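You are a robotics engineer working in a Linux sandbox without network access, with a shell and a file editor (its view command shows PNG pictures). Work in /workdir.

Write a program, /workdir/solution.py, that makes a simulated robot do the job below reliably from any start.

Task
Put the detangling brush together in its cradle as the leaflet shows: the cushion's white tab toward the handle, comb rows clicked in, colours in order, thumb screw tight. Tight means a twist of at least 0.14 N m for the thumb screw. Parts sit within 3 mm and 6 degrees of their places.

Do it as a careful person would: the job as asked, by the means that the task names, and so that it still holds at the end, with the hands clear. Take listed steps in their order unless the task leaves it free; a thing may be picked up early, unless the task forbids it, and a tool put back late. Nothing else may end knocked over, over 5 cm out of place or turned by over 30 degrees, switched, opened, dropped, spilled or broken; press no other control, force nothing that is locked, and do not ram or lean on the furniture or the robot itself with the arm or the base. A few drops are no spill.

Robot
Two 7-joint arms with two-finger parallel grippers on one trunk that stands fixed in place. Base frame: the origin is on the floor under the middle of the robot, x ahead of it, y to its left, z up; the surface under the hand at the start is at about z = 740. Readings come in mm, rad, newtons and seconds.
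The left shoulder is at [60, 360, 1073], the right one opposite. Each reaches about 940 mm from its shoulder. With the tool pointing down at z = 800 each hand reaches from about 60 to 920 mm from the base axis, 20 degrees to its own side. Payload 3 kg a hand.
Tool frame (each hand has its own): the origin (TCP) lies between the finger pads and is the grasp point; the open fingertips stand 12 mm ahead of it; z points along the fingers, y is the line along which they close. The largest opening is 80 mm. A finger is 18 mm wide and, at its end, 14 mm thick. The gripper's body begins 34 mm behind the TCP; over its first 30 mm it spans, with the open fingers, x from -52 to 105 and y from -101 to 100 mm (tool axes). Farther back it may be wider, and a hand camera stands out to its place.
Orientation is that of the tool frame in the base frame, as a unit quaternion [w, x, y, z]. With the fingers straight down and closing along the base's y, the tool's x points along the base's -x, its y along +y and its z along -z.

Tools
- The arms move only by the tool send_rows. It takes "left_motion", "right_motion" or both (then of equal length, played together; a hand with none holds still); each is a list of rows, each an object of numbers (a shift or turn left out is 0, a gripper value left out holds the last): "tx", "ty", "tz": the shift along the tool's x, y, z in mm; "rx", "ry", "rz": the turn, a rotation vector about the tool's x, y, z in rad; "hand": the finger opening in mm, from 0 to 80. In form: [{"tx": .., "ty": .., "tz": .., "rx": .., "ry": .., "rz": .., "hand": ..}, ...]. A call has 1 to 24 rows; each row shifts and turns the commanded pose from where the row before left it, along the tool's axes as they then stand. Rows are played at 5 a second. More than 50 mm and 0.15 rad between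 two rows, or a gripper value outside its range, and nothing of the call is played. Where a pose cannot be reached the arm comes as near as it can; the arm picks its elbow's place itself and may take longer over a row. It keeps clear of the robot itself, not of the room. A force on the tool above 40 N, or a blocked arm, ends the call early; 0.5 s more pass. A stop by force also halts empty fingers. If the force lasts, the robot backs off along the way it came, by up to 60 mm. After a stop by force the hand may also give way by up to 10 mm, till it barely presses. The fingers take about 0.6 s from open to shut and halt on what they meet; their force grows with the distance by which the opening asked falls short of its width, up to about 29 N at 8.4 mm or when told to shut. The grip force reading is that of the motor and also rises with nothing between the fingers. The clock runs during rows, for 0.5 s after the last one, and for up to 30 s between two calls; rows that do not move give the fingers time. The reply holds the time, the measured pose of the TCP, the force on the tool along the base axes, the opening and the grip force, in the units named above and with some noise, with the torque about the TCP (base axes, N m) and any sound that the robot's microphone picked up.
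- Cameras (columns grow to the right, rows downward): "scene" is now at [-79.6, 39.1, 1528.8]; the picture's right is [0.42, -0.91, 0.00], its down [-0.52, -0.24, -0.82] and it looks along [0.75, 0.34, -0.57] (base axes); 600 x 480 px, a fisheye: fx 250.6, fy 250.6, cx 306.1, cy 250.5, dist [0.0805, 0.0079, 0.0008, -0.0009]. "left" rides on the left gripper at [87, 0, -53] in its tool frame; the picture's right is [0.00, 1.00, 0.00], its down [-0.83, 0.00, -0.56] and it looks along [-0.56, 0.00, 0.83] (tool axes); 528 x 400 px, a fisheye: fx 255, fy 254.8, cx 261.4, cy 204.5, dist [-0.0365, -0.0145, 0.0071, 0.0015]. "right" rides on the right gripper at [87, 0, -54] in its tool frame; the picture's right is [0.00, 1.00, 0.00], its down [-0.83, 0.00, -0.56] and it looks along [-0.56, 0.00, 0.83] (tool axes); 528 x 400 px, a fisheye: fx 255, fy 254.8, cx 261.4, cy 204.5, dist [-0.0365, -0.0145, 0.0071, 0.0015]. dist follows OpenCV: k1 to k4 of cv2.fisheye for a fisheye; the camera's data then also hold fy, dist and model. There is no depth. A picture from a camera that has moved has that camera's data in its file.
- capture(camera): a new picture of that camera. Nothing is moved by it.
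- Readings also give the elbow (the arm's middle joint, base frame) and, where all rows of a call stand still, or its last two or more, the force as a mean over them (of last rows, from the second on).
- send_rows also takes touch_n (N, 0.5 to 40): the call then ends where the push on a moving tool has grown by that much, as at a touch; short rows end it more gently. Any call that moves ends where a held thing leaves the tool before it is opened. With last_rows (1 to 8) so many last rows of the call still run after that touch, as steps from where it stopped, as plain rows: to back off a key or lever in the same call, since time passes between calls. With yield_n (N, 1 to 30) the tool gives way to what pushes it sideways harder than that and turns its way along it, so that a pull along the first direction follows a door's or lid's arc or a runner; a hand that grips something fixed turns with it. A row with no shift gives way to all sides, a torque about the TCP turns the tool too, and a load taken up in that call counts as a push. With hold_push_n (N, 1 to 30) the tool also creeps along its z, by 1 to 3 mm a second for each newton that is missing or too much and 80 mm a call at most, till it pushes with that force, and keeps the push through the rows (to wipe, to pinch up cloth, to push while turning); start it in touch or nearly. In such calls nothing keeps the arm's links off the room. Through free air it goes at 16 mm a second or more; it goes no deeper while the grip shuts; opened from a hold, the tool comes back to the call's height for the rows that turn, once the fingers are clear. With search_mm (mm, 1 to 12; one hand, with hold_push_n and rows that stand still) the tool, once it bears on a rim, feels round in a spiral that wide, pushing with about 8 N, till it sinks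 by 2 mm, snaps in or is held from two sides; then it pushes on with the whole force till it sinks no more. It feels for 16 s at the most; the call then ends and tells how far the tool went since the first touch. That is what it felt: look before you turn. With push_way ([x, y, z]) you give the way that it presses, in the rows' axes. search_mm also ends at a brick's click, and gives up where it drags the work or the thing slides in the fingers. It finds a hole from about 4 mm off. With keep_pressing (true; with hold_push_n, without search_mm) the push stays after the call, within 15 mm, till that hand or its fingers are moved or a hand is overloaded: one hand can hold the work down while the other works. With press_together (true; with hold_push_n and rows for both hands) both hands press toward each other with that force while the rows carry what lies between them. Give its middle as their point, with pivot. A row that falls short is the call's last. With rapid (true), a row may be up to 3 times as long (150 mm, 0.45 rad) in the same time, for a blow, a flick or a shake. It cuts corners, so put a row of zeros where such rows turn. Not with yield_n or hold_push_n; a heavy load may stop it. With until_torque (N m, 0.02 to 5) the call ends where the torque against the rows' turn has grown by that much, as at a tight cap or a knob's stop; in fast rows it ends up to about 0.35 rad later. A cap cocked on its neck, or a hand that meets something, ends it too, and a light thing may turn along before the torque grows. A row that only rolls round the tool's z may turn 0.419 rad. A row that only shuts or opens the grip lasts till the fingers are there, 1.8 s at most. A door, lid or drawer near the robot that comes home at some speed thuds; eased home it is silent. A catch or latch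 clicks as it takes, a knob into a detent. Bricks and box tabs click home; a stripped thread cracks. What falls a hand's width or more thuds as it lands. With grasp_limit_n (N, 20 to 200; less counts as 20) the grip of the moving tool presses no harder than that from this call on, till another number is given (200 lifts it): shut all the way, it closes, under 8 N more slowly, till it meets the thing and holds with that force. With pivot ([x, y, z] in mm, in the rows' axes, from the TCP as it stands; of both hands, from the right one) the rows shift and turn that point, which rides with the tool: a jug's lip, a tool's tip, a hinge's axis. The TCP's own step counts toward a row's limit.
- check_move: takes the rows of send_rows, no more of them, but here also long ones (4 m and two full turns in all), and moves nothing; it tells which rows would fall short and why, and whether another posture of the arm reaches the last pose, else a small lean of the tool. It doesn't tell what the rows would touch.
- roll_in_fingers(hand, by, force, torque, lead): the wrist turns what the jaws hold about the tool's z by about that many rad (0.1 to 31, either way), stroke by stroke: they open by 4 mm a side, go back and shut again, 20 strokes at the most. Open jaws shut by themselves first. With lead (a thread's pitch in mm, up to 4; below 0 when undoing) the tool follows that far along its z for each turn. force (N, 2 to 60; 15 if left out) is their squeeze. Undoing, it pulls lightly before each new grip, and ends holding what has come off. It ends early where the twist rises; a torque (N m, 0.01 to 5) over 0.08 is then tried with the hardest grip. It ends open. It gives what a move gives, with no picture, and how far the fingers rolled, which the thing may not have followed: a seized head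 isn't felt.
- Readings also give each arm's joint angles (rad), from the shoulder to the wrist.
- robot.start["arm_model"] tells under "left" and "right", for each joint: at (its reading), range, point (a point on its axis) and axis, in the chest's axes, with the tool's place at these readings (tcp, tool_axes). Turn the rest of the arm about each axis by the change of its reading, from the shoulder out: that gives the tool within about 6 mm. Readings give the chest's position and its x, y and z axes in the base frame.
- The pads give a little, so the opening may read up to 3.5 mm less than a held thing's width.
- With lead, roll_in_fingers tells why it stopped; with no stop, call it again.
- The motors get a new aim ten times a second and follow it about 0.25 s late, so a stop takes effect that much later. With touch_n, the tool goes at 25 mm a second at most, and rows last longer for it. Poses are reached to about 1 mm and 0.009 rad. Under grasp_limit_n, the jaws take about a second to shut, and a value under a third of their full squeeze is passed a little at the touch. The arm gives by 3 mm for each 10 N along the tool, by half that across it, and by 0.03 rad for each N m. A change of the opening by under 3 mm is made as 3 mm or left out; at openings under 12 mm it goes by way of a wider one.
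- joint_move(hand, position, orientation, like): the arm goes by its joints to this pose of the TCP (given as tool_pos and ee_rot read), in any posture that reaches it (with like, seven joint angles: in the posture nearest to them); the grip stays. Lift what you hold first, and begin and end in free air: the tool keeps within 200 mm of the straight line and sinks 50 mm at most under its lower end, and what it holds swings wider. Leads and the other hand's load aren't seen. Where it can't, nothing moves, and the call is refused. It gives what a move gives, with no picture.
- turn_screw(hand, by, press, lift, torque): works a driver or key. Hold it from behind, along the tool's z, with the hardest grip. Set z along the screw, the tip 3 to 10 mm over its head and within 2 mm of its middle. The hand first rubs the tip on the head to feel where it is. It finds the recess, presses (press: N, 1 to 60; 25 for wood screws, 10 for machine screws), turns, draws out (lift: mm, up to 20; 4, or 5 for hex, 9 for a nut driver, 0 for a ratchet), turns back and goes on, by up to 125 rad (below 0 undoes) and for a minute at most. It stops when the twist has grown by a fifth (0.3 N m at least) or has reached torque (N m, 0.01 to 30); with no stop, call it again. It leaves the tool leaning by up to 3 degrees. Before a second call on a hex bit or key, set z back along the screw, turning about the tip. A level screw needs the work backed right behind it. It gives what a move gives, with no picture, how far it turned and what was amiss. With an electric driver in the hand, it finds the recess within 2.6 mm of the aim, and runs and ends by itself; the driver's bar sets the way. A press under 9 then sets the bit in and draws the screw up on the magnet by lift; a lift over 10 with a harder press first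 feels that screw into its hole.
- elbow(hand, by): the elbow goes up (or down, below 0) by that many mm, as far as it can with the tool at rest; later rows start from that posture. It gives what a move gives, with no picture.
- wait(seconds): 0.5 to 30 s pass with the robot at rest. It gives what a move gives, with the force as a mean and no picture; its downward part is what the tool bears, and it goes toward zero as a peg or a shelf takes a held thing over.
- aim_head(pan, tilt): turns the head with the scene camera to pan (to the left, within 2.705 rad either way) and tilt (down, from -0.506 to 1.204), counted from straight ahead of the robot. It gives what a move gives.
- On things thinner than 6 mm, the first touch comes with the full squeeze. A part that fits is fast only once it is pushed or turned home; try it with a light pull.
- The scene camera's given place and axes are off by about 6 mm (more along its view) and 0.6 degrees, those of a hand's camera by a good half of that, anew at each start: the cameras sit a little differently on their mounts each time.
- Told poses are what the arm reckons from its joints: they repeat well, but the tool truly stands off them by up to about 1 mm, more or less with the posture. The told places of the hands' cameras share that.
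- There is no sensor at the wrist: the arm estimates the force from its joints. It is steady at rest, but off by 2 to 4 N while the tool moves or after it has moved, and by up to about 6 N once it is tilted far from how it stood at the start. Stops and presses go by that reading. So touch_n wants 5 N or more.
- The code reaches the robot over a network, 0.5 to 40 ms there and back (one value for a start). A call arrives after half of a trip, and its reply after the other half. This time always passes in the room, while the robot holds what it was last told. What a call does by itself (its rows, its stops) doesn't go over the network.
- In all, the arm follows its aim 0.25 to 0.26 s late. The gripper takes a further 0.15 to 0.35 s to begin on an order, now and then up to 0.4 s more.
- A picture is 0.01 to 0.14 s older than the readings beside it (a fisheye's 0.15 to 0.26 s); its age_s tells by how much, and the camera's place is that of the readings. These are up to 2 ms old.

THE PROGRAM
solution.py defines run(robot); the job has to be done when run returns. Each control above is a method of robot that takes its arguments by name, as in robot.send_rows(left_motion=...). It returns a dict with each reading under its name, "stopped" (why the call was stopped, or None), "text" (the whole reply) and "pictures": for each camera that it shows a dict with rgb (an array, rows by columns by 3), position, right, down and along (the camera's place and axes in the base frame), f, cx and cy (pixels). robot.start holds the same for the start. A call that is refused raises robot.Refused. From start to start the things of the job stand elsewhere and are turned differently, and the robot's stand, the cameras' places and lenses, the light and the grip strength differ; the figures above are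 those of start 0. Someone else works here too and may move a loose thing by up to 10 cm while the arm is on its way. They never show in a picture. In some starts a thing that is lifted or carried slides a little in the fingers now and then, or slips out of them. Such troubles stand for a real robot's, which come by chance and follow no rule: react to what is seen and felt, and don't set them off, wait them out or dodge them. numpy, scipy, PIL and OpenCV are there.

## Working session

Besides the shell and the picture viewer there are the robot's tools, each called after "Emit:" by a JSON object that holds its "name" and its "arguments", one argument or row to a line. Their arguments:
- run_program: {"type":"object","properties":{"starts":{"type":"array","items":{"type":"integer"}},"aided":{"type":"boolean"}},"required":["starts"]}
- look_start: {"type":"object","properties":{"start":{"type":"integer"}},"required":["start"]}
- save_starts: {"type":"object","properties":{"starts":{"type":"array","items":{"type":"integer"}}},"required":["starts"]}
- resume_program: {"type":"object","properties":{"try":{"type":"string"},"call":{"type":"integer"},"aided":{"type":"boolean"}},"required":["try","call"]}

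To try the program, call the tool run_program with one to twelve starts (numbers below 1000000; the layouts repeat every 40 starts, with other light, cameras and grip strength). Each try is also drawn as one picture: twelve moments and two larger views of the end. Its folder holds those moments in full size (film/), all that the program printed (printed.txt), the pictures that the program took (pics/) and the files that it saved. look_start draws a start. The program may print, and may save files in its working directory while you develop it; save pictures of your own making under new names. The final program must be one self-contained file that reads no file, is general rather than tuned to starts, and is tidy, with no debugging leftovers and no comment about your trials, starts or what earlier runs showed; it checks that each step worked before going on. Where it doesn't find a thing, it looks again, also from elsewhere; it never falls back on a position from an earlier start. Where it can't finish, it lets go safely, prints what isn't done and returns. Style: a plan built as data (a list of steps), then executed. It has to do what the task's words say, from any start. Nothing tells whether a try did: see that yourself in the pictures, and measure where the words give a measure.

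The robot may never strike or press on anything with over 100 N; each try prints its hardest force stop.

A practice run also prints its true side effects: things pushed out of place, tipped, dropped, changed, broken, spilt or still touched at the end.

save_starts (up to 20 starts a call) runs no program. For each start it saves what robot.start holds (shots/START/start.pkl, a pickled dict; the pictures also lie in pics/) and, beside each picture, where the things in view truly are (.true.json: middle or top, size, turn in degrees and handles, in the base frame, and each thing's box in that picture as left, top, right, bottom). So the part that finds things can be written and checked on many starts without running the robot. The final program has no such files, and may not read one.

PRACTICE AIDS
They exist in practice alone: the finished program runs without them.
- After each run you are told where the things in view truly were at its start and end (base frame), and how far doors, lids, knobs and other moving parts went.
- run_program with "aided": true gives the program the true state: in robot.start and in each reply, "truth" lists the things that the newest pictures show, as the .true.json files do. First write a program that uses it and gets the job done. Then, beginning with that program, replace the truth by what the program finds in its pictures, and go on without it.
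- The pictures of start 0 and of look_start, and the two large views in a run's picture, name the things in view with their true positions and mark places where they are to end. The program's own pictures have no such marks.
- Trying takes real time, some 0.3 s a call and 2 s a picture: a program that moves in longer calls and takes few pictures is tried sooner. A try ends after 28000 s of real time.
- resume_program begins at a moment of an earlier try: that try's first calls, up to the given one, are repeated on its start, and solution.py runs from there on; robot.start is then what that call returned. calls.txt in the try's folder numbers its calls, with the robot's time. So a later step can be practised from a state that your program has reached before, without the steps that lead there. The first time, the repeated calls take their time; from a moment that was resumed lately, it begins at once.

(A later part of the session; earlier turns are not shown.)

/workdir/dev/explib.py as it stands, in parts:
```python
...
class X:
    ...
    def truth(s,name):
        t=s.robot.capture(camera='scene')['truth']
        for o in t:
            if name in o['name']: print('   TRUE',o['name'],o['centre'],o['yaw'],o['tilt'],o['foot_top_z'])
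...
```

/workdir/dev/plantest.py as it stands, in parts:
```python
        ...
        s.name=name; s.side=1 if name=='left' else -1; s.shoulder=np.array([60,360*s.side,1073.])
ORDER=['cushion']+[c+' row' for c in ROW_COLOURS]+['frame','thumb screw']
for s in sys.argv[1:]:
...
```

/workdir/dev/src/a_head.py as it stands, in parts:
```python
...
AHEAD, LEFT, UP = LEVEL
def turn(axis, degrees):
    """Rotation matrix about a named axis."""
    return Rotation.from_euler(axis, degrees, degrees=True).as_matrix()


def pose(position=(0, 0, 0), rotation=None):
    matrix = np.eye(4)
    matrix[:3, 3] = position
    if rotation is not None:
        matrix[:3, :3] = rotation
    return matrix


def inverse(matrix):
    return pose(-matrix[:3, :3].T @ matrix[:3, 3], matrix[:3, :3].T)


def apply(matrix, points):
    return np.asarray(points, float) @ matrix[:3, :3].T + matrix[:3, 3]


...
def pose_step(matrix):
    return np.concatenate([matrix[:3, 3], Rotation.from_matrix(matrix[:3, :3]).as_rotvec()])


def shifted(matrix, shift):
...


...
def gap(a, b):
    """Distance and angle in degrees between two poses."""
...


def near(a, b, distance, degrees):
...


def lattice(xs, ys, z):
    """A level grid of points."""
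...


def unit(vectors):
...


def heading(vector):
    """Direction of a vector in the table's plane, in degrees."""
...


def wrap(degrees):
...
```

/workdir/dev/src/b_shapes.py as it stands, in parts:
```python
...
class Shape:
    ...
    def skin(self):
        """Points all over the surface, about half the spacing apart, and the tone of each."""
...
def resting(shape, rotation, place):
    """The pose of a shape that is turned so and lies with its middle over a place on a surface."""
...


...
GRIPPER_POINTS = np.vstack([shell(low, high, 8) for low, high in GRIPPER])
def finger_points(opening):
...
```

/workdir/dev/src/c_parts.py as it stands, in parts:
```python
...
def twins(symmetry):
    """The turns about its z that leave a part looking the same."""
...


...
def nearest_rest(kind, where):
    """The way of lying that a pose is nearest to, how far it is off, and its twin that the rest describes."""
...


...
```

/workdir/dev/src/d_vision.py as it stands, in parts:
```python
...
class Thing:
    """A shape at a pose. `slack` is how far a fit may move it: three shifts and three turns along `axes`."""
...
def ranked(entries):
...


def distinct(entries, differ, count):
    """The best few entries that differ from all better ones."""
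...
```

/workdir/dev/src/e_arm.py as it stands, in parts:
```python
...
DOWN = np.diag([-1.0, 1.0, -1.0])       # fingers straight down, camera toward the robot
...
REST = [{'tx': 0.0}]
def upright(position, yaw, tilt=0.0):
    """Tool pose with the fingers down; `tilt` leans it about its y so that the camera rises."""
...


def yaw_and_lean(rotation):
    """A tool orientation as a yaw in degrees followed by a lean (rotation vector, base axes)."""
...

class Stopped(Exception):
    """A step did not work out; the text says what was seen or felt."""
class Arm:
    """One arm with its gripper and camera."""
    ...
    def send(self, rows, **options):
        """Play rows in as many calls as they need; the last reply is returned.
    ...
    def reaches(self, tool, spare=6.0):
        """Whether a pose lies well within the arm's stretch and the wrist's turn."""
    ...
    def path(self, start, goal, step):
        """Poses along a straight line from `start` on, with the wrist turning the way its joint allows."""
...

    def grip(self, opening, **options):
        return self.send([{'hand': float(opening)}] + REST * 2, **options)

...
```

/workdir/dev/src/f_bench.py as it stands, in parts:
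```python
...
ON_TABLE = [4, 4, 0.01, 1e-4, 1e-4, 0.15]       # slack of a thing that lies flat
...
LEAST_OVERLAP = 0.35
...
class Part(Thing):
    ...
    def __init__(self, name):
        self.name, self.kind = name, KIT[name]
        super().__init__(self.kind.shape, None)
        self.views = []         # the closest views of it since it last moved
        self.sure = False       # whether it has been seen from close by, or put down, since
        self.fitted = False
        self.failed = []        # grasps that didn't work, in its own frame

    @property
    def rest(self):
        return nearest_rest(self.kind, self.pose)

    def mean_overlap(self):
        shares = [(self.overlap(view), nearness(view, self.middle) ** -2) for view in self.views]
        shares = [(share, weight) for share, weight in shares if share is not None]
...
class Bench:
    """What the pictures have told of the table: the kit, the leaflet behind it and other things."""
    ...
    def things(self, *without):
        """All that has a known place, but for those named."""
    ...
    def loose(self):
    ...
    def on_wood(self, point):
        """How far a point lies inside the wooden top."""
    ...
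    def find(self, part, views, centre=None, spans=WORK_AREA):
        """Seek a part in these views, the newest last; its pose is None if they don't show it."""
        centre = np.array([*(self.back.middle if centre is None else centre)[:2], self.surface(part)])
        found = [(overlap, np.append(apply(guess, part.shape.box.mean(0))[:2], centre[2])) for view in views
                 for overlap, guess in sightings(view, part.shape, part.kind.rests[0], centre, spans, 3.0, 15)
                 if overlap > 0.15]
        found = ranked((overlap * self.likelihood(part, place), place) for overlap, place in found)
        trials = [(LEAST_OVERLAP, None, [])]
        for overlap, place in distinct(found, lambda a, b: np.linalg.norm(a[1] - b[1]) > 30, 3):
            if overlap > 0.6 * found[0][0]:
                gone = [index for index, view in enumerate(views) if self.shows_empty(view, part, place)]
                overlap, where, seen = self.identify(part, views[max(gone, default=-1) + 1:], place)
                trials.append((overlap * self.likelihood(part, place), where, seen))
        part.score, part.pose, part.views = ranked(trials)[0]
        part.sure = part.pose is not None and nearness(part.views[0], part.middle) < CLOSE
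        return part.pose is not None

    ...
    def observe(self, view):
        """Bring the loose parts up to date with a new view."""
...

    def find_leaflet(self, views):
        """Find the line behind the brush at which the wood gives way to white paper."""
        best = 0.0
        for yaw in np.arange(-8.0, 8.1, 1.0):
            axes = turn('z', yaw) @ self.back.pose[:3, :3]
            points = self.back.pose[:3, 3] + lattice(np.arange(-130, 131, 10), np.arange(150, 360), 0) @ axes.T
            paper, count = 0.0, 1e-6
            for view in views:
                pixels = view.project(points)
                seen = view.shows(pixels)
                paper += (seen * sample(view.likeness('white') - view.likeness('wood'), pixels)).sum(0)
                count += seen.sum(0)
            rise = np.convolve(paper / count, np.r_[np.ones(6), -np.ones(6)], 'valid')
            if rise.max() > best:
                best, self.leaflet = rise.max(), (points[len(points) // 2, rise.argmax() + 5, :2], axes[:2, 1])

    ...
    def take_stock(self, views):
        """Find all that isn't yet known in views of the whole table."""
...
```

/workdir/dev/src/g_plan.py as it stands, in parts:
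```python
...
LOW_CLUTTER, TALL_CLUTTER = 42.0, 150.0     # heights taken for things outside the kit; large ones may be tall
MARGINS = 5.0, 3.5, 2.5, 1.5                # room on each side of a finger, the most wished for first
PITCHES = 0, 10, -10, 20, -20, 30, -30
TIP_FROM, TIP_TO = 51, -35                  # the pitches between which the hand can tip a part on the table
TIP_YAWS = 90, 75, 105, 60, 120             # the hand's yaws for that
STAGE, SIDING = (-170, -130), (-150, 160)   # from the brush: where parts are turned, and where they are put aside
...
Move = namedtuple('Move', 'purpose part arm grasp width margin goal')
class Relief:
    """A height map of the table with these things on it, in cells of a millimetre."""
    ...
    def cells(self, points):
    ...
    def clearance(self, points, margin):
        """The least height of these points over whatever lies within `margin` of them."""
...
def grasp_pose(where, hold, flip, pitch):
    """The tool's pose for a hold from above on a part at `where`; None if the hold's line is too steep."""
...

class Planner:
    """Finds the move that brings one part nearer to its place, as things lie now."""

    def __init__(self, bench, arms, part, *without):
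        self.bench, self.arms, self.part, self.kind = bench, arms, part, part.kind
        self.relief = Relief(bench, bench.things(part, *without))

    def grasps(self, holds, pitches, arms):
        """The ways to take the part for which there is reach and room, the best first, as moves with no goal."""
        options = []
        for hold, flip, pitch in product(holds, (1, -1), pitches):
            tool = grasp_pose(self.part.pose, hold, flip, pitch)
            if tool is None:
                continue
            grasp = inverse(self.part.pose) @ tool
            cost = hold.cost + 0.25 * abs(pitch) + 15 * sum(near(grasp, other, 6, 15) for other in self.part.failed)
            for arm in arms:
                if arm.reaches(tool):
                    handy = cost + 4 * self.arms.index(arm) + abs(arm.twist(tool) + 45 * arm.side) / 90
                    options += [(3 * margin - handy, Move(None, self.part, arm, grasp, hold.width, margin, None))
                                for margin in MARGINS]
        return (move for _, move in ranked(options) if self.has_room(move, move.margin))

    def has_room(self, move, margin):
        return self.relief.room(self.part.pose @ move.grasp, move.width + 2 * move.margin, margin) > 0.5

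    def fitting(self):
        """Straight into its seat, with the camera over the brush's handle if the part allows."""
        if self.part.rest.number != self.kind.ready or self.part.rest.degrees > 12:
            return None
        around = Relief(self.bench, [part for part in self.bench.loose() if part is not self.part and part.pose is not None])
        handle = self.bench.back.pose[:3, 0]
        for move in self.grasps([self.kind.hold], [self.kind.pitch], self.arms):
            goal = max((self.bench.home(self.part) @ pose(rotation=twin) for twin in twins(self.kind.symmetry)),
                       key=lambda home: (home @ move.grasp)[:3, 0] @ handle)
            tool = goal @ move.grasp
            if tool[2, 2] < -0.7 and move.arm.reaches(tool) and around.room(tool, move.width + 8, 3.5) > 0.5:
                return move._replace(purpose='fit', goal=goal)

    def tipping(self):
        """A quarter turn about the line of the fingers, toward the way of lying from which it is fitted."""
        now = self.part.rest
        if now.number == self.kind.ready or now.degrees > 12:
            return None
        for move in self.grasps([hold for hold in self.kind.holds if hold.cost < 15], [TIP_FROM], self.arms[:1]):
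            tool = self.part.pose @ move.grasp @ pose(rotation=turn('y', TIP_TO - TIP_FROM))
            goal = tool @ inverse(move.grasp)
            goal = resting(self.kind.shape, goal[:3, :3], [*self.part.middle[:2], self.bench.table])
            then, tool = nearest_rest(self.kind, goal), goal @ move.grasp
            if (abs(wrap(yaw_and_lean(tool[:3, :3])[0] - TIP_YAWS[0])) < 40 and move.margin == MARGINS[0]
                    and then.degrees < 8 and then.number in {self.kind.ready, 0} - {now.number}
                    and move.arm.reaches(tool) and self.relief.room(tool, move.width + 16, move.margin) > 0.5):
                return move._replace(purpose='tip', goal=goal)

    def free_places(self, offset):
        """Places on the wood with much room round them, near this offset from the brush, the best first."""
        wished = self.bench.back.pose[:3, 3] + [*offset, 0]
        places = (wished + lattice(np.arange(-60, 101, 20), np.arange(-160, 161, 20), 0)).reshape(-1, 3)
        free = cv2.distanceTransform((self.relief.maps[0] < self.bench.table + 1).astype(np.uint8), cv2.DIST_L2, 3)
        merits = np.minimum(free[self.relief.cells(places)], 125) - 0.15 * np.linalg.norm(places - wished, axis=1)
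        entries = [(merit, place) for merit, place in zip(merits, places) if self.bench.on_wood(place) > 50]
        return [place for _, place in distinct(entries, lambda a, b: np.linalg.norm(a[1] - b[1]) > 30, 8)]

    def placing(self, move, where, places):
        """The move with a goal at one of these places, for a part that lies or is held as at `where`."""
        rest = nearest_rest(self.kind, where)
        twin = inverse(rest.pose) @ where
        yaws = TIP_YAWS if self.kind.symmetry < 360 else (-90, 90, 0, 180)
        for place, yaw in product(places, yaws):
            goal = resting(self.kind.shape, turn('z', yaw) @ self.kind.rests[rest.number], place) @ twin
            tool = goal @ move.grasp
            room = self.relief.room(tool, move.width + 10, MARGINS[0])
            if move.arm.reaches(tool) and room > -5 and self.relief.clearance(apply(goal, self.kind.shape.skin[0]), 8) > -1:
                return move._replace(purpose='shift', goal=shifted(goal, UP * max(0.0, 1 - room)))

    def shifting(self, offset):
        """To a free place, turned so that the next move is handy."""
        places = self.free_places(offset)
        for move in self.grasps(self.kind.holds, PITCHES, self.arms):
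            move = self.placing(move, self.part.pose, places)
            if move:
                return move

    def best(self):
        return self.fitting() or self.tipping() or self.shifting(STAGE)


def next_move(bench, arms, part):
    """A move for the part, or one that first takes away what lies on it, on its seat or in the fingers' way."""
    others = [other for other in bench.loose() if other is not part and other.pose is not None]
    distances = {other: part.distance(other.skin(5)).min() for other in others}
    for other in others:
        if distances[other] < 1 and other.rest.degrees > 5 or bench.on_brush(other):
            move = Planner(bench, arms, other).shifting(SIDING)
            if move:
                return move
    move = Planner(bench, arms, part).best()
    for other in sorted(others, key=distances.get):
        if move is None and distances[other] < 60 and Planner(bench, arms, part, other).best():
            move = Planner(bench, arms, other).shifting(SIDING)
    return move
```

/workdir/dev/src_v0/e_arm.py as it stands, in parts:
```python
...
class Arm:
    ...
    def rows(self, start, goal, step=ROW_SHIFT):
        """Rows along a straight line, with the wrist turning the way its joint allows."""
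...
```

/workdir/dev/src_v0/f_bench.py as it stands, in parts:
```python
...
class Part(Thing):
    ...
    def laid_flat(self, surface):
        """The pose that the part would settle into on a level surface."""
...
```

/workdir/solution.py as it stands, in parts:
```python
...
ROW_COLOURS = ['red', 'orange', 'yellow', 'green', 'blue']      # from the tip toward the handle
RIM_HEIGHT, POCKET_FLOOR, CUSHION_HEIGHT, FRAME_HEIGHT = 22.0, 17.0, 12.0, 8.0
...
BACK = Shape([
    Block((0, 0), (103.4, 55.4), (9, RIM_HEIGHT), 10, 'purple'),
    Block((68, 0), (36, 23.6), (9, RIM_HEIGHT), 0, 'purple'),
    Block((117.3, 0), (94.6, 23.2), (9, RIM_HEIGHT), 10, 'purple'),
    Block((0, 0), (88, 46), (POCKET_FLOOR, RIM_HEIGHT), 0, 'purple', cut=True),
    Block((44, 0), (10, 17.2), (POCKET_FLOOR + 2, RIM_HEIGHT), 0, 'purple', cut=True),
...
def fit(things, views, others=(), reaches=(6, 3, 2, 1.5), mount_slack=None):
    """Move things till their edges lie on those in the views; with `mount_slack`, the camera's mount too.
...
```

```bash
cd /workdir; python - <<'E'
s=open('dev/src/g_plan.py').read()
i=s.index('class Planner:'); j=s.index('def next_move(')
s=s[:i]+'''class Planner:
    """Finds the move that brings one part nearer to its place, with the other things lying as they do now."""

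    def __init__(self, bench, arms, part, *without):
        self.bench, self.arms, self.part, self.kind = bench, arms, part, part.kind
        self.others = bench.things(part, *without)
        self.relief = Relief(bench, self.others)

    @cached_property
    def loose_relief(self):
        return Relief(self.bench, [thing for thing in self.others if thing in self.bench.loose()])

    def grasps(self, where, holds, pitches):
        """The ways to take the part at `where` that have reach and room, the best first, as moves with no goal."""
        options = []
        for hold, flip, pitch in product(holds, (1, -1), pitches):
            tool = grasp_pose(where, hold, flip, pitch)
            steep = pitch > max(PITCHES)
            if tool is None or steep and abs(wrap(yaw_and_lean(tool[:3, :3])[0] - STEEP_YAWS[0])) > 40:
                continue
            grasp = inverse(where) @ tool
            cost = hold.cost + 0.25 * abs(pitch) + 15 * sum(near(grasp, other, 6, 15) for other in self.part.failed)
            for number, arm in enumerate(self.arms[:1] if steep else self.arms):
                if arm.reaches(tool):
                    handy = cost + 4 * number + abs(arm.twist(tool) + 45 * arm.side) / 90
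                    options += [(3 * margin - handy, Move(None, self.part, arm, grasp, hold.width, margin, None))
                                for margin in (MARGINS[:1] if steep else MARGINS)]
        return (move for _, move in ranked(options) if self.has_room(where, move, move.margin))

    def has_room(self, where, move, margin):
        return self.relief.room(where @ move.grasp, move.width + 2 * move.margin, margin) > 0.5

    def fitting(self, where):
        """Straight into its seat, with the camera over the brush's handle if the part allows."""
        rest = nearest_rest(self.kind, where)
        if rest.number != self.kind.ready or rest.degrees > 12:
            return None
        homes = [self.bench.home(self.part) @ pose(rotation=twin) for twin in twins(self.kind.symmetry)]
        for move in self.grasps(where, [self.kind.hold], [self.kind.pitch]):
            goal = max(homes, key=lambda home: (home @ move.grasp)[:3, 0] @ self.bench.back.pose[:3, 0])
            tool = goal @ move.grasp
            if tool[2, 2] < -0.7 and move.arm.reaches(tool) and self.loose_relief.room(tool, move.width + 8, 3.5) > 0.5:
                return move._replace(purpose='fit', goal=goal)

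    def tipping(self, where):
        """A quarter turn about the line of the fingers, toward the way of lying from which it is fitted."""
        now = nearest_rest(self.kind, where)
        if now.number == self.kind.ready or now.degrees > 12:
            return None
        place = [*apply(where, self.kind.shape.box.mean(0))[:2], self.bench.table]
        for move in self.grasps(where, [hold for hold in self.kind.holds if hold.cost < 15], [TIP_FROM]):
            turned = (where @ move.grasp)[:3, :3] @ turn('y', TIP_TO - TIP_FROM) @ move.grasp[:3, :3].T
            goal = resting(self.kind.shape, turned, place)
            then, tool = nearest_rest(self.kind, goal), goal @ move.grasp
            if (then.degrees < 8 and then.number in {self.kind.ready, 0} - {now.number}
                    and move.arm.reaches(tool) and self.relief.room(tool, move.width + 16, move.margin) > 0.5):
                return move._replace(purpose='tip', goal=goal)

    def onward(self, where):
        return self.fitting(where) or self.tipping(where)

    def free_poses(self, where, offset):
        """Poses on free wood near an offset from the brush, lying as at `where`, those with most room first."""
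        wished = self.bench.back.pose[:3, 3] + [*offset, 0]
        places = (wished + lattice(np.arange(-60, 101, 20), np.arange(-160, 161, 20), 0)).reshape(-1, 3)
        free = cv2.distanceTransform((self.relief.maps[0] < self.bench.table + 1).astype(np.uint8), cv2.DIST_L2, 3)
        merits = np.minimum(free[self.relief.cells(places)], 125) - 0.15 * np.linalg.norm(places - wished, axis=1)
        entries = [(merit, place) for merit, place in zip(merits, places) if self.bench.on_wood(place) > 50]
        rest = nearest_rest(self.kind, where)
        yaws = STEEP_YAWS if self.kind.symmetry < 360 else (-90, -45, -135, 0, 180)
        poses = [resting(self.kind.shape, turn('z', yaw) @ self.kind.rests[rest.number], place) @ inverse(rest.pose) @ where
                 for _, place in distinct(entries, lambda a, b: np.linalg.norm(a[1] - b[1]) > 30, 8) for yaw in yaws]
        return [goal for goal in poses if self.relief.clearance(apply(goal, self.kind.shape.skin[0]), 8) > -1]

    def placing(self, moves, goals):
        """The first of these moves that can end at one of these poses, or a few mm over it."""
        for move, goal in ((move, goal) for move in moves for goal in goals):
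            if move.arm.reaches(goal @ move.grasp):
                room = self.relief.room(goal @ move.grasp, move.width + 10, MARGINS[0])
                if room > -5:
                    return move._replace(purpose='shift', goal=shifted(goal, UP * max(0.0, 1 - room)))

    def shifting(self, offset):
        """To a free place, if possible one from which it can go on."""
        goals = self.free_poses(self.part.pose, offset)
        handy = [goal for goal in goals if self.onward(goal)] if offset == STAGE else []
        return self.placing(self.grasps(self.part.pose, self.kind.holds, PITCHES), handy or goals)

    def best(self):
        return self.onward(self.part.pose) or self.shifting(STAGE)


'''+s[j:]
s=s.replace("TIP_YAWS = 90, 75, 105, 60, 120             # the hand's yaws for that","STEEP_YAWS = 90, 75, 105, 60, 120           # the right hand's yaws at such a pitch")
open('dev/src/g_plan.py','w').write(s)
E
cat > dev/src/h_job.py <<'E'

# ---------------------------------------------------------------- the work

TOUCH = 6.0                 # N: the push at which a careful descent ends
HOVER = 30.0                # height over a grasp from which the last look is taken
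TRAVEL_GAP = 15.0           # height kept over all things on the way
STROKE = 80.0               # degrees that the screw is turned in one stroke
RUN_IN, TIGHT = 0.18, 0.22  # N m: the twists at which the screw is taken as seated, and then as tight


def raised(tool, level):
    return shifted(tool, UP * max(0.0, level - tool[2, 3]))


class Job:
    """The two arms at the bench; one works at a time and the other waits aside."""

    def __init__(self, robot):
        self.robot, self.bench = robot, Bench()
        readings = dict(robot.start)
        self.arms = [Arm(robot, name, readings) for name in ('right', 'left')]
        self.arm = self.arms[0]
        self.held = None        # the move whose part is in the hand; its grasp is kept up to date

    # ---- getting about

    def park(self, arm):
        aside = upright([350, 450 * arm.side, self.bench.table + 310], 0)
        if not near(arm.tool, aside, 20, 10):
            arm.go(raised(arm.aim, self.bench.table + 160))
            arm.go(aside)

    def use(self, arm):
        self.arm = arm
        for other in self.arms:
            if other is not arm:
                self.park(other)

    def travel(self, goal, opening=None):
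        """Rise, cross over all that is on the table, and come down to a pose."""
        arm = self.arm
        points = [GRIPPER_POINTS, finger_points(arm.opening), finger_points(opening or arm.opening)]
        if self.held:
            points.append(apply(inverse(self.held.grasp), self.held.part.shape.skin[0]))
        points, relief = np.vstack(points), Relief(self.bench, self.bench.things(), TALL_CLUTTER)
        level = TRAVEL_GAP + max(tool[2, 3] - relief.clearance(apply(tool, points), 10)
                                 for tool in arm.path(arm.aim, goal, 10))
        if level > arm.aim[2, 3]:
            arm.go(raised(arm.aim, level), step=15)
        arm.go(raised(goal, level), opening=opening)
        if level > goal[2, 3]:
            arm.go(goal, step=5, touch_n=TOUCH + 2)
        if not near(arm.tool, goal, 4, 3):
            raise Stopped('the hand fell short of its pose')

    def descend(self, goal, slow=6.0):
        """Go down to a pose, the last mm slowly, or till a touch; returns the height left."""
        if self.arm.aim[2, 3] > goal[2, 3] + slow + 2:
            self.arm.go(shifted(goal, UP * slow), step=3, touch_n=TOUCH)
        self.arm.move(goal, step=1, touch_n=TOUCH)
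        return self.arm.tool[2, 3] - goal[2, 3]

    # ---- looking

    def look(self):
        self.arm.send(REST * 2)
        return self.arm.look()

    def viewpoint(self, place, distance, twist):
        """A tool pose that far from a place and pointing at it, leaning as little as the reach allows."""
        way = heading(place - self.arm.shoulder)
        for lean in range(0, 50, 10):
            rotation = turn('z', way) @ turn('y', -lean) @ turn('z', -twist * self.arm.side) @ DOWN
            tool = pose(place - distance * rotation[:, 2], rotation)
            if self.arm.reaches(tool):
                break
        return self.within_reach(tool)

    def within_reach(self, tool):
        inward = unit((self.arm.shoulder - tool[:3, 3]) * (1, 1, 0))
        return next(pulled for pulled in (shifted(tool, inward * by) for by in range(0, 600, 5))
                    if self.arm.reaches(pulled, 10))

    def look_near(self, place, distance, twist):
        """A view of a place by the nearer arm, from high enough to clear all things."""
        self.use(min(self.arms, key=lambda arm: np.linalg.norm((place - arm.shoulder)[:2]) + 30 * arm.side))
        tool = self.viewpoint(place, distance, twist)
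        room = Relief(self.bench, self.bench.things(), TALL_CLUTTER).room(tool, 80, 10)
        self.travel(shifted(tool, UP * max(0.0, TRAVEL_GAP - room)), 80)
        return self.look()

    def overview(self, centre, height=275.0):
        """Views of the table's near and far part on this arm's side."""
        views = []
        for ahead in (-90, 70):
            place = [centre[0] + ahead, centre[1] + 20 + 130 * self.arm.side, self.bench.table + height]
            self.arm.go(raised(self.arm.aim, place[2]))
            self.arm.go(self.within_reach(upright(place, 0, 12)), opening=80)
            views.append(self.look())
        return views

    def circle_brush(self):
        """Close views of the brush from all round, which tell how the camera sits on its mount."""
        place = self.bench.back.pose[:3, 3] + UP * 75
        views = []
        for twist, tilt in ((-85, 0), (0, 0), (60, 22), (60, -18), (100, 0), (165, 0)):
            self.arm.go(self.within_reach(upright(place, heading(place - self.arm.shoulder) - twist * self.arm.side, tilt)))
            views.append(self.look())
        return views

    def calibrate(self, views, height_slack):
        back = Thing(BACK, self.bench.back.pose, [5, 5, height_slack, 0.003, 0.003, 0.05])
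        fit([back], views, reaches=(12, 8, 5, 3, 2, 1.5, 1.5), mount_slack=[4, 4, 4, 0.008, 0.008, 0.008])
        if back.support < 0.4:
            raise Stopped('the close views of the brush do not agree')
        self.bench.back.pose = back.pose

    def feel_height(self):
        """Touch the floor of the pocket with the shut fingers, which gives the table's height."""
        bench, arm = self.bench, self.arm
        floor = upright(apply(bench.back.pose, UP * (POCKET_FLOOR + 12)), heading(bench.back.pose[:3, 0]) + 180)
        arm.go(shifted(floor, UP * 30), opening=0, rest=3)
        height = self.descend(shifted(floor, UP * -8), 14) - 8
        arm.go(shifted(floor, UP * 50))
        if abs(height) > 7:
            raise Stopped('the pocket was not felt where it was seen')
        bench.table = bench.back.pose[2, 3] + height
        bench.back.pose = shifted(bench.back.pose, UP * height)

    def survey(self):
        """Find the brush, calibrate both cameras on it, and find all else."""
        bench, right, left = self.bench, *self.arms
        ahead = np.array([600.0, 0.0, bench.table])
        if not bench.find(bench.back, [arm.look() for arm in self.arms], ahead, (350, 500)):
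            views = [view for arm in self.arms for view in (self.use(arm) or self.overview(ahead))]
            if not bench.find(bench.back, views, ahead, (350, 500)):
                raise Stopped('the brush was not seen')
        wide, close = [], {}
        for arm in (left, right):
            self.use(arm)
            wide += self.overview(bench.back.middle)
            close[arm] = self.circle_brush()
        self.calibrate(close[right], 3.0)
        self.feel_height()
        for arm in (left, right):
            self.calibrate(close[arm], 0.01)
        bench.take_stock(wide)

    def seek(self, part):
        """Look for a part round the place where it last was, then all over the table."""
        bench = self.bench
        for twist in (0, 90) if part.place is not None else ():
            view = self.look_near(part.place, 150, twist)
            bench.observe(view)
            if bench.find(part, [view], part.place, (170, 170)):
                return
        for height in (275.0, 200.0):
            for arm in self.arms:
                self.use(arm)
                views = self.overview(bench.back.middle, height)
                if bench.find(part, views):
                    return
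        raise Stopped(f'the {part.name} was not seen')

    def inspect(self, part):
        """Look at a part from close by, from two sides."""
        for twist in (0, 75):
            if part.pose is not None:
                self.bench.observe(self.look_near(part.middle, 70, twist))
        part.sure = part.pose is not None

    # ---- handling

    def pick(self, move):
        """Take a part; False if a last look shows that it no longer lies as planned."""
        part, planned = move.part, move.part.pose
        self.use(move.arm)
        self.travel(shifted(planned @ move.grasp, UP * HOVER), move.width + 2 * move.margin)
        self.bench.observe(self.look())
        if (part.pose is None or not near(part.pose @ move.grasp, planned @ move.grasp, 3, 6)
                or not Planner(self.bench, self.arms, part).has_room(part.pose, move, move.margin - 1)):
            return False
        tool = part.pose @ move.grasp
        part.failed.append(move.grasp)
        part.sure = False
        self.arm.go(shifted(tool, UP * (HOVER - 4)))
        if self.descend(tool) > 1.5:
            raise Stopped(f'the fingers met something at the {part.name}')
        self.arm.grip(0)
        if not -5 < self.arm.opening - move.width < 2.5:
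            self.arm.grip(move.width + 2 * move.margin)
            raise Stopped(f'the fingers did not close on the {part.name} as expected')
        part.failed.pop()
        self.held = move._replace(grasp=inverse(part.pose) @ self.arm.tool)
        part.forget()
        return True

    def let_go(self, where, rise=HOVER):
        """Open the hand on a part that stands at this pose, and rise from it."""
        move, self.held = self.held, None
        move.part.pose, move.part.sure = where, True
        self.arm.grip(move.width + 8)
        self.arm.go(shifted(self.arm.aim, UP * rise), step=10)

    def put_down(self, goal):
        tool = goal @ self.held.grasp
        self.travel(shifted(tool, UP * 12))
        self.descend(shifted(tool, UP * -2), 10)
        self.let_go(laid_flat(self.held.part.kind, goal, self.bench.table))

    def sight_seat(self):
        """Fit the held part and its seat to one picture; returns the tool's pose with the part at home."""
        bench, part, view = self.bench, self.held.part, self.look()
        held = Thing(part.shape, view.tool @ inverse(self.held.grasp), [2, 2, 2, 0.02, 0.1, 0.02], view.tool[:3, :3])
        fit([held], [view], bench.things(), (8, 5, 3, 2, 1.5))
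        if held.support < 0.3:
            raise Stopped(f'the {part.name} is not in the fingers as it was taken')
        self.held = self.held._replace(grasp=inverse(held.pose) @ view.tool)
        bench.refit_brush(view, held)
        home = min((bench.home(part) @ pose(rotation=twin) for twin in twins(part.kind.symmetry)),
                   key=lambda home: gap(home, self.held.goal)[1])
        return home @ self.held.grasp

    def insert(self):
        """Bring the held part over its seat, aim it by two looks, lower it and push it home."""
        arm, part = self.arm, self.held.part
        self.travel(shifted(self.held.goal @ self.held.grasp, UP * 42))
        tool = self.sight_seat()
        arm.go(shifted(tool, UP * 42))
        arm.go(shifted(tool, UP * (part.kind.entry + 6)), step=3, touch_n=TOUCH)
        tool = self.sight_seat()
        arm.go(shifted(tool, UP * (part.kind.entry + 4)))
        down = list(map(float, -tool[2, :3]))
        if self.descend(shifted(tool, UP * -2), 20) > 5:
            reply = arm.send(REST * 5, hold_push_n=part.kind.push, push_way=down, search_mm=3)
        else:
            reply = arm.send(REST * 6, hold_push_n=part.kind.push, push_way=down)
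        if part.kind.clicks and 'snap' not in reply['text']:
            reply = arm.send(REST * 8, hold_push_n=30, push_way=down)
            if 'snap' not in reply['text']:
                raise Stopped(f'the {part.name} did not click in')
        if arm.tool[2, 3] - tool[2, 3] > 2.5:
            raise Stopped(f'the {part.name} did not go home')
        self.let_go(tool @ inverse(self.held.grasp), 40)
        self.bench.check_fitted(part, self.look())

    def fit_part(self, name):
        """Move a part, and whatever is in its way, till it sits in its place."""
        part = self.bench.parts[name]
        for _ in range(14):
            if part.pose is None:
                self.seek(part)
            if not part.sure:
                self.inspect(part)
                continue
            move = next_move(self.bench, self.arms, part)
            if move is None:
                part.sure = False
                raise Stopped(f'there is no room to take the {name}')
            if not move.part.sure:
                self.inspect(move.part)
            elif self.pick(move):
                self.insert() if move.purpose == 'fit' else self.put_down(move.goal)
            if part.fitted:
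                return
        raise Stopped(f'the {name} did not get to its place')

    def tighten(self, name):
        """Turn the screw in by short strokes, which keep the fingers clear of the comb rows."""
        bench, screw = self.bench, self.bench.parts[name]
        middle = heading(bench.back.pose[:3, 0]) + 180
        top = bench.home(screw)[:3, 3] + UP * 16
        self.use(next(arm for arm in self.arms if arm.reaches(upright(top, middle + STROKE / 2))))
        self.travel(upright(top + UP * 12, middle + STROKE / 2), 33)
        self.arm.go(upright(top, middle + STROKE / 2), step=2, touch_n=TOUCH)
        twists, sunk = [RUN_IN, TIGHT], 0.0
        while twists:
            if sunk > 2 * THREAD_LENGTH:
                raise Stopped(f'the {name} turns without getting tight')
            self.arm.go(upright(top - UP * min(sunk, THREAD_LENGTH), middle + STROKE / 2), opening=33)
            reply = self.arm.call('roll_in_fingers', hand=self.arm.name, by=float(np.radians(STROKE)), force=15,
                                  torque=twists[0], lead=THREAD_PITCH)
            if 'twist at the wrist rose' in reply['text']:
                twists.pop(0)
            sunk += THREAD_PITCH * STROKE / 360
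        self.arm.go(shifted(self.arm.aim, UP * 40), step=10)

    def recover(self):
        """After a step went wrong: rise clear, and lay down what the hand still holds."""
        arm, move = self.arm, self.held
        arm.move(shifted(arm.aim, UP * 25), step=10)
        if move and arm.opening < move.width - 6:
            self.held, move.part.place = None, np.append(arm.tool[:2, 3], self.bench.table)
        elif move:
            planner = Planner(self.bench, self.arms, move.part)
            move = planner.placing([move], planner.free_poses(arm.tool @ inverse(move.grasp), STAGE))
            self.put_down(move.goal)

    def withdraw(self):
        for arm in self.arms:
            self.park(arm)


PLAN = [
    ('find the parts', Job.survey),
    ('put the cushion in, tab toward the handle', Job.fit_part, 'cushion'),
    *[(f'click the {colour} comb row in', Job.fit_part, f'{colour} row') for colour in ROW_COLOURS],
    ('lay the frame on', Job.fit_part, 'frame'),
    ('set the thumb screw in its hole', Job.fit_part, 'thumb screw'),
    ('tighten the thumb screw', Job.tighten, 'thumb screw'),
]
ATTEMPTS = 6


def run(robot):
    job = Job(robot)
    for number, (words, action, *arguments) in enumerate(PLAN):
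        for _ in range(ATTEMPTS):
            try:
                action(job, *arguments)
                break
            except (Stopped, robot.Refused) as trouble:
                print(f'{words}: {trouble}')
                job.recover()
        else:
            print('Not done: ' + '; '.join(step[0] for step in PLAN[number:]))
            break
    job.withdraw()
E
python - <<'E'
def sub(path, old, new):
    s=open(path).read(); assert s.count(old)==1,(path,old,s.count(old)); open(path,'w').write(s.replace(old,new))
P='/workdir/dev/src/'
sub(P+'e_arm.py','''    def grip(self''','''    def go(self, goal, **options):
        """A move that is to meet nothing."""
        stopped = self.move(goal, **options)['stopped']
        if stopped:
            raise Stopped(f'the {self.name} arm was stopped: {stopped}')

    def grip(self''')
sub(P+'f_bench.py','''        self.failed = []        # grasps that didn't work, in its own frame
''','''        self.failed = []        # grasps that didn't work, in its own frame
        self.place = None       # where it was last known to be

    def forget(self):
        if self.pose is not None:
            self.place = self.middle
        self.pose, self.views, self.sure = None, [], False
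''')
sub(P+'f_bench.py','''        trials = [(LEAST_OVERLAP, None, [])]
''','''        trials = [(LEAST_OVERLAP, None, [])]
        part.forget()
''')
sub(P+'f_bench.py','''    def find_leaflet(''','''    def refit_brush(self, view, *before):
        """Fit the brush and what lies in it to a close view; `before` are things that hide some of it."""
        for name in ('brush back', 'cushion', 'frame'):
            part = self.parts[name]
            if part is self.back or part.fitted:
                expected = part.pose if part is self.back else self.home(part)
                part.pose, part.slack = expected, np.array(ON_TABLE, float)
                fit([part], [view], self.things(part) + list(before), (4, 2.5, 1.5) if part is self.back else (2, 1.5))
                if part.support < 0.3 or not near(part.pose, expected, 3 if part is self.back else 1.2, 1.5):
                    part.pose = expected

    def check_fitted(self, part, view):
        """Take a part as fitted if this view shows it in its place."""
        home = part.pose
        part.slack, part.views = np.array([2, 2, 2, 0.05, 0.05, 0.05]), [view]
        fit([part], [view], self.things(part), (4, 2.5, 1.5))
        if part.support < 0.3 or not near(part.pose, home, 3, 5):
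            part.sure = False
            raise Stopped(f'the {part.name} does not sit in its place')
        part.pose, part.fitted = home, True

    def find_leaflet(''')
E
cat > dev/trace.py <<'E'


# ======== dev trace ========
import pickle, traceback, time as _time
_LOG = []
class _Recorder:
    def __init__(s, robot):
        s.robot, s.start, s.Refused, s.n, s.truth, s.t = robot, robot.start, robot.Refused, 0, {}, 0
        s.note(robot.start); _LOG.append(('start', {}, s.slim(robot.start)))
    def note(s, r):
        for o in r.get('truth') or []: s.truth[o['name']] = o
        s.t = r.get('time_s', s.t)
    def slim(s, r):
        r = dict(r); r['text'] = '\n'.join(l for l in r.get('text', '').split('\n') if not l.startswith('truth'))
        r['pictures'] = {k: {a: b for a, b in v.items() if a != 'rgb'} for k, v in (r.get('pictures') or {}).items()}
        return r
    def __getattr__(s, name):
        def call(**a):
            s.n += 1
            r = getattr(s.robot, name)(**a); s.note(r); _LOG.append((name, a, s.slim(r)))
            extra = [l[:170] for l in r.get('text', '').split('\n') if l and not l.startswith(('left_', 'right_', 'time_s', 'chest', 'head pan', 'left joints', 'right joints', 'truth'))]
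            if name != 'capture' and (r.get('stopped') or 'heard' in r['text'] or 'hold_push_n' in a or (name == 'roll_in_fingers' and 'rose' in r['text'])):
                h = a.get('hand') or ('left' if 'left_motion' in a else 'right')
                print(f'      #{s.n} {name}', {k: v for k, v in a.items() if 'motion' not in k and k != 'push_way'}, 'z', r[h + '_tool_pos'][2], 'F', r[h + '_contact_force'], 'op', r[h + '_opening'], extra)
            return r
        return call
_R = None
def _tname(n): return {'cushion': 'brush cushion', 'frame': 'brush frame'}.get(n, n.replace(' row', ' comb row'))
def _err(p):
    t = _R.truth.get(_tname(p.name))
    if p.pose is None: return f'{p.name} LOST' + (f" true {t['centre']}" if t else '')
    return f"{p.name} {p.middle.round(1)} r{p.rest.number}/{p.rest.degrees:.0f} sup {p.support:.2f}" + (f" err {(p.middle - t['centre']).round(1)} ttilt {t['tilt']}" if t else '')
def _wrap(cls, name, before=None, after=None):
    f = getattr(cls, name)
    def g(self, *a, **k):
        if before: print(f'#{_R.n} t{_R.t:.0f} {name}', before(self, *a, **k))
        r = f(self, *a, **k)
        if after: print(f'   #{_R.n} {name} ->', after(self, r, *a, **k))
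        return r
    setattr(cls, name, g)
    for i, st in enumerate(PLAN):
        if st[1] is f: PLAN[i] = (st[0], g, *st[2:])
_wrap(Job, 'survey', after=lambda j, r: f'table {j.bench.table:.2f} back {j.bench.back.pose[:3,3].round(1)} mounts {[a.mount[:3].round(1) for a in j.arms]}\n     ' + '\n     '.join(_err(p) for p in j.bench.loose()))
_wrap(Job, 'inspect', after=lambda j, r, p: _err(p))
_wrap(Job, 'seek', before=lambda j, p: p.name, after=lambda j, r, p: _err(p))
_wrap(Job, 'pick', before=lambda j, m: f"{m.purpose} {m.arm.name} w{m.width} m{m.margin} lean {np.degrees(np.linalg.norm(yaw_and_lean((m.part.pose@m.grasp)[:3,:3])[1])):.0f} {_err(m.part)}", after=lambda j, r, m: f'op {j.arm.opening}' if r else 'REPLAN ' + _err(m.part))
_sight = Job.sight_seat
def _sight2(j):
    g = j.held.grasp; b = j.bench.back.pose; r = _sight(j); d = pose_step(j.held.grasp @ inverse(g))
    seat = j.bench.parts[j.held.part.kind.seat]
    print(f'   #{_R.n} sight: inhand {d[:3].round(2)} {np.degrees(d[3:]).round(1)} back {(j.bench.back.pose[:3,3]-b[:3,3])[:2].round(2)} sup {j.bench.back.support:.2f} seat {apply(inverse(j.bench.back.pose), seat.pose[:3,3])[:2].round(2)} sup {seat.support:.2f} homez {r[2,3]:.1f}')
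    return r
Job.sight_seat = _sight2
_wrap(Bench, 'check_fitted', after=lambda b, r, p, v: _err(p))
_wrap(Job, 'tighten', before=lambda j, n: '', after=lambda j, r, n: 'tight')
_wrap(Job, 'recover', before=lambda j: f'op {j.arm.opening} held {j.held is not None}')
_run = run
def run(robot):
    global _R
    np.set_printoptions(suppress=True, linewidth=200)
    _R = _Recorder(robot); t0 = _time.process_time()
    try: _run(_R)
    except Exception: traceback.print_exc(file=__import__('sys').stdout)
    print(f'END calls {_R.n} t {_R.t:.0f} cpu {_time.process_time()-t0:.0f}')
    if not getattr(robot, 'replay', 0): pickle.dump(_LOG, open('log.pkl', 'wb'))
E
export OMP_NUM_THREADS=1; (python dev/plantest.py 2 9 10 16 > /tmp/a.txt 2>&1 & python dev/plantest.py 19 27 39 > /tmp/b.txt 2>&1; wait); cat /tmp/a.txt /tmp/b.txt; dev/build.sh dev/trace.py; python -c "import solution"
```

```text
2 cus:fR | red:sR[-190 -130] tR fR | ora:sR[-190 -130] tR fR | yel:sL[-190 -130] tR fR | gre:sR[frame][-150  160] sR[-190 -130] tR fR | blu:sR(l10)[-190 -130] tR fR | fra:fR | thu:sR(l10)(w27.5)[-190 -130] fR t5
9 cus:sR[-190 -130] fR | red:sR(l10)[-190 -130] tR fR | ora:sL(w32.5)[-190 -130] tR fR | yel:sR(m1.5)(l30) tR fR | gre:sR tR fR | blu:sR(m2.5)(l30) tR fR | fra:fR | thu:sR(l30) fR t4
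10 cus:NONE | red:sR[frame][-150  180] sR[-170 -170] tR fR | ora:sR tR fR | yel:sL tR fR | gre:sR tR fR | blu:sR tR fR | fra:fR | thu:sR fR t5
16 cus:fR | red:sR tR fR | ora:sR(w32.5) tR fR | yel:sR(w32.5) tR fR | gre:sR tR fR | blu:sR(l10)(w32.5) tR fR | fra:sL fR | thu:sR(l10) fR t3
19 cus:fR | red:sR tR fR | ora:sL[frame][-190  140] sL(l10)[-210 -210] tR fR | yel:sR(m3.5)(l10) tR fR | gre:sR tR fR | blu:sL tR fR | fra:fR | thu:sR(l10) sR sR sR sR sR sR t10
27 cus:sR fR | red:sR(w32.5) tR fR | ora:sR(l10)(w32.5) tR fR | yel:sR(l20) tR fR | gre:sR(w32.5) tR fR | blu:sR(l10) tR fR | fra:fR | thumb screw LOST t3
39 cus:sR fR | red:sR(m3.5)(l10) tR fR | ora:sR(l30)(w32.5) tR fR | yel:sL[frame][-150  160] sL tR fR | gre:tR fR | blu:sL tR fR | fra:fR | thu:sR(w27.5) fR t4
```

Emit:
{"name": "run_program", "arguments": {
  "starts": [0],
  "aided": true
}}

```text
start 0: the program ran to its end; ended at 759 s after 477 calls; force stops 0; side effects: none; picture: runs/017_start0/film.png
truly, at the start (base frame, mm): brush cushion middle [453.0, 118.0, 746.0], turned -83.0 degrees; brush frame middle [675.0, 88.0, 744.0], turned -16.0 degrees; red comb row middle [778.0, -87.0, 744.0], turned -62.0 degrees; orange comb row middle [764.0, 174.0, 744.0], turned -84.0 degrees; yellow comb row middle [664.0, 177.0, 744.0], turned 69.0 degrees; green comb row middle [755.0, -263.0, 744.0], turned -103.0 degrees; blue comb row middle [663.0, -33.0, 744.0], turned -61.0 degrees; thumb screw middle [767.0, -190.0, 751.0], turned -171.0 degrees; hair towel middle [702.0, 339.0, 761.0], its own corners [[778.0, 415.0, 743.0], [710.0, 358.0, 743.0], [563.0, 393.0, 778.0], [666.0, 216.0, 746.0]], 28% lying open; brush back middle [591.0, -88.0, 755.0], turned -90.0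 degrees; thumb nut middle [566.0, -372.0, 747.0], turned -90.0 degrees; thumb nut middle [626.0, -372.0, 747.0], turned -90.0 degrees; crank middle [723.0, -364.0, 759.0], turned -5.0 degrees
truly, at the end (base frame, mm): brush cushion middle [592.0, -33.0, 763.0], turned -90.0 degrees; brush frame middle [675.0, 88.0, 744.0], turned -16.0 degrees; red comb row middle [592.0, 1.0, 777.0], turned -90.0 degrees; orange comb row middle [592.0, -15.0, 777.0], turned -90.0 degrees; yellow comb row middle [592.0, -31.0, 777.0], turned -90.0 degrees; green comb row middle [592.0, -47.0, 777.0], turned -90.0 degrees; blue comb row middle [658.0, -27.0, 744.0], turned -58.0 degrees; thumb screw middle [767.0, -190.0, 751.0], turned -171.0 degrees; thumb nut middle [566.0, -372.0, 747.0], turned -90.0 degrees; mill stand middle [631.0, -502.0, 810.0], turned -90.0 degrees; thumb nut middle [626.0, -372.0, 747.0], turned -90.0 degrees; coarse sieve middle [566.0, -652.0, 753.0], turned -90.0 degrees
0.57] sup 0.83 seat [-0.38  0.62] sup 0.73 homez 782.7
      #353 send_rows {'touch_n': 6.0} z 785.3 F [-0.4, 0.1, 1.2] op 35.8 ["stopped in row 16 (right hand): the force on the tool changed by as much as was asked; the commanded pose now lies on the row's line, as far along as the tool got"]
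      #354 send_rows {'hold_push_n': 24.0} z 783.6 F [-9.3, -4.0, 26.0] op 35.8 ['heard: snap']
   #358 check_fitted -> green row [591.4 -45.7 776.3] r1/0 sup 0.74 err [-0.6  1.3 -0.7] ttilt 0
#358 t551 pick shift left w32.5 m1.5 lean 30 blue row [661.2 -33.1 744.2] r0/0 sup 0.64 err [-1.8 -0.1  0.2] ttilt 90
click the blue comb row in: the fingers did not close on the blue row as expected
#369 t570 recover op 35.5 held False
   #381 inspect -> blue row [662.7 -32.7 744.9] r0/1 sup 0.45 err [ 3.7 -7.7  0.9] ttilt 90
#381 t589 pick shift left w32.5 m1.5 lean 20 blue row [662.7 -32.7 744.9] r0/1 sup 0.45 err [ 3.7 -7.7  0.9] ttilt 90
click the blue comb row in: the fingers did not close on the blue row as expected
#392 t615 recover op 35.8 held False
   #404 inspect -> blue row [662.6 -32.8 745.1] r0/1 sup 0.47 err [ 3.6 -6.8  1.1] ttilt 90
#404 t635 pick shift right w32.5 m1.5 lean 20 blue row [662.6 -32.8 745.1] r0/1 sup 0.47 err [ 3.6 -6.8  1.1] ttilt 90
click the blue comb row in: the fingers did not close on the blue row as expected
#413 t650 recover op 35.5 held False
   #423 inspect -> blue row [662.7 -32.8 745. ] r0/0 sup 0.46 err [ 4.7 -6.8  1. ] ttilt 90
#423 t661 pick shift left w32.5 m1.5 lean 20 blue row [662.7 -32.8 745. ] r0/0 sup 0.46 err [ 4.7 -6.8  1. ] ttilt 90
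click the blue comb row in: the fingers did not close on the blue row as expected
#434 t685 recover op 35.5 held False
   #446 inspect -> blue row [662.6 -32.7 745.1] r0/0 sup 0.46 err [ 3.6 -5.7  1.1] ttilt 90
#446 t704 pick shift right w32.5 m1.5 lean 20 blue row [662.6 -32.7 745.1] r0/0 sup 0.46 err [ 3.6 -5.7  1.1] ttilt 90
click the blue comb row in: the fingers met something at the blue row
#453 t716 recover op 35.8 held False
   #463 inspect -> blue row [662.9 -32.8 744.6] r0/2 sup 0.47 err [ 3.9 -4.8  0.6] ttilt 90
#463 t727 pick shift left w32.5 m1.5 lean 20 blue row [662.9 -32.8 744.6] r0/2 sup 0.47 err [ 3.9 -4.8  0.6] ttilt 90
click the blue comb row in: the fingers did not close on the blue row as expected
#474 t752 recover op 35.8 held False
Not done: click the blue comb row in; lay the frame on; set the thumb screw in its hole; tighten the thumb screw
END calls 477 t 759 cpu 66
```

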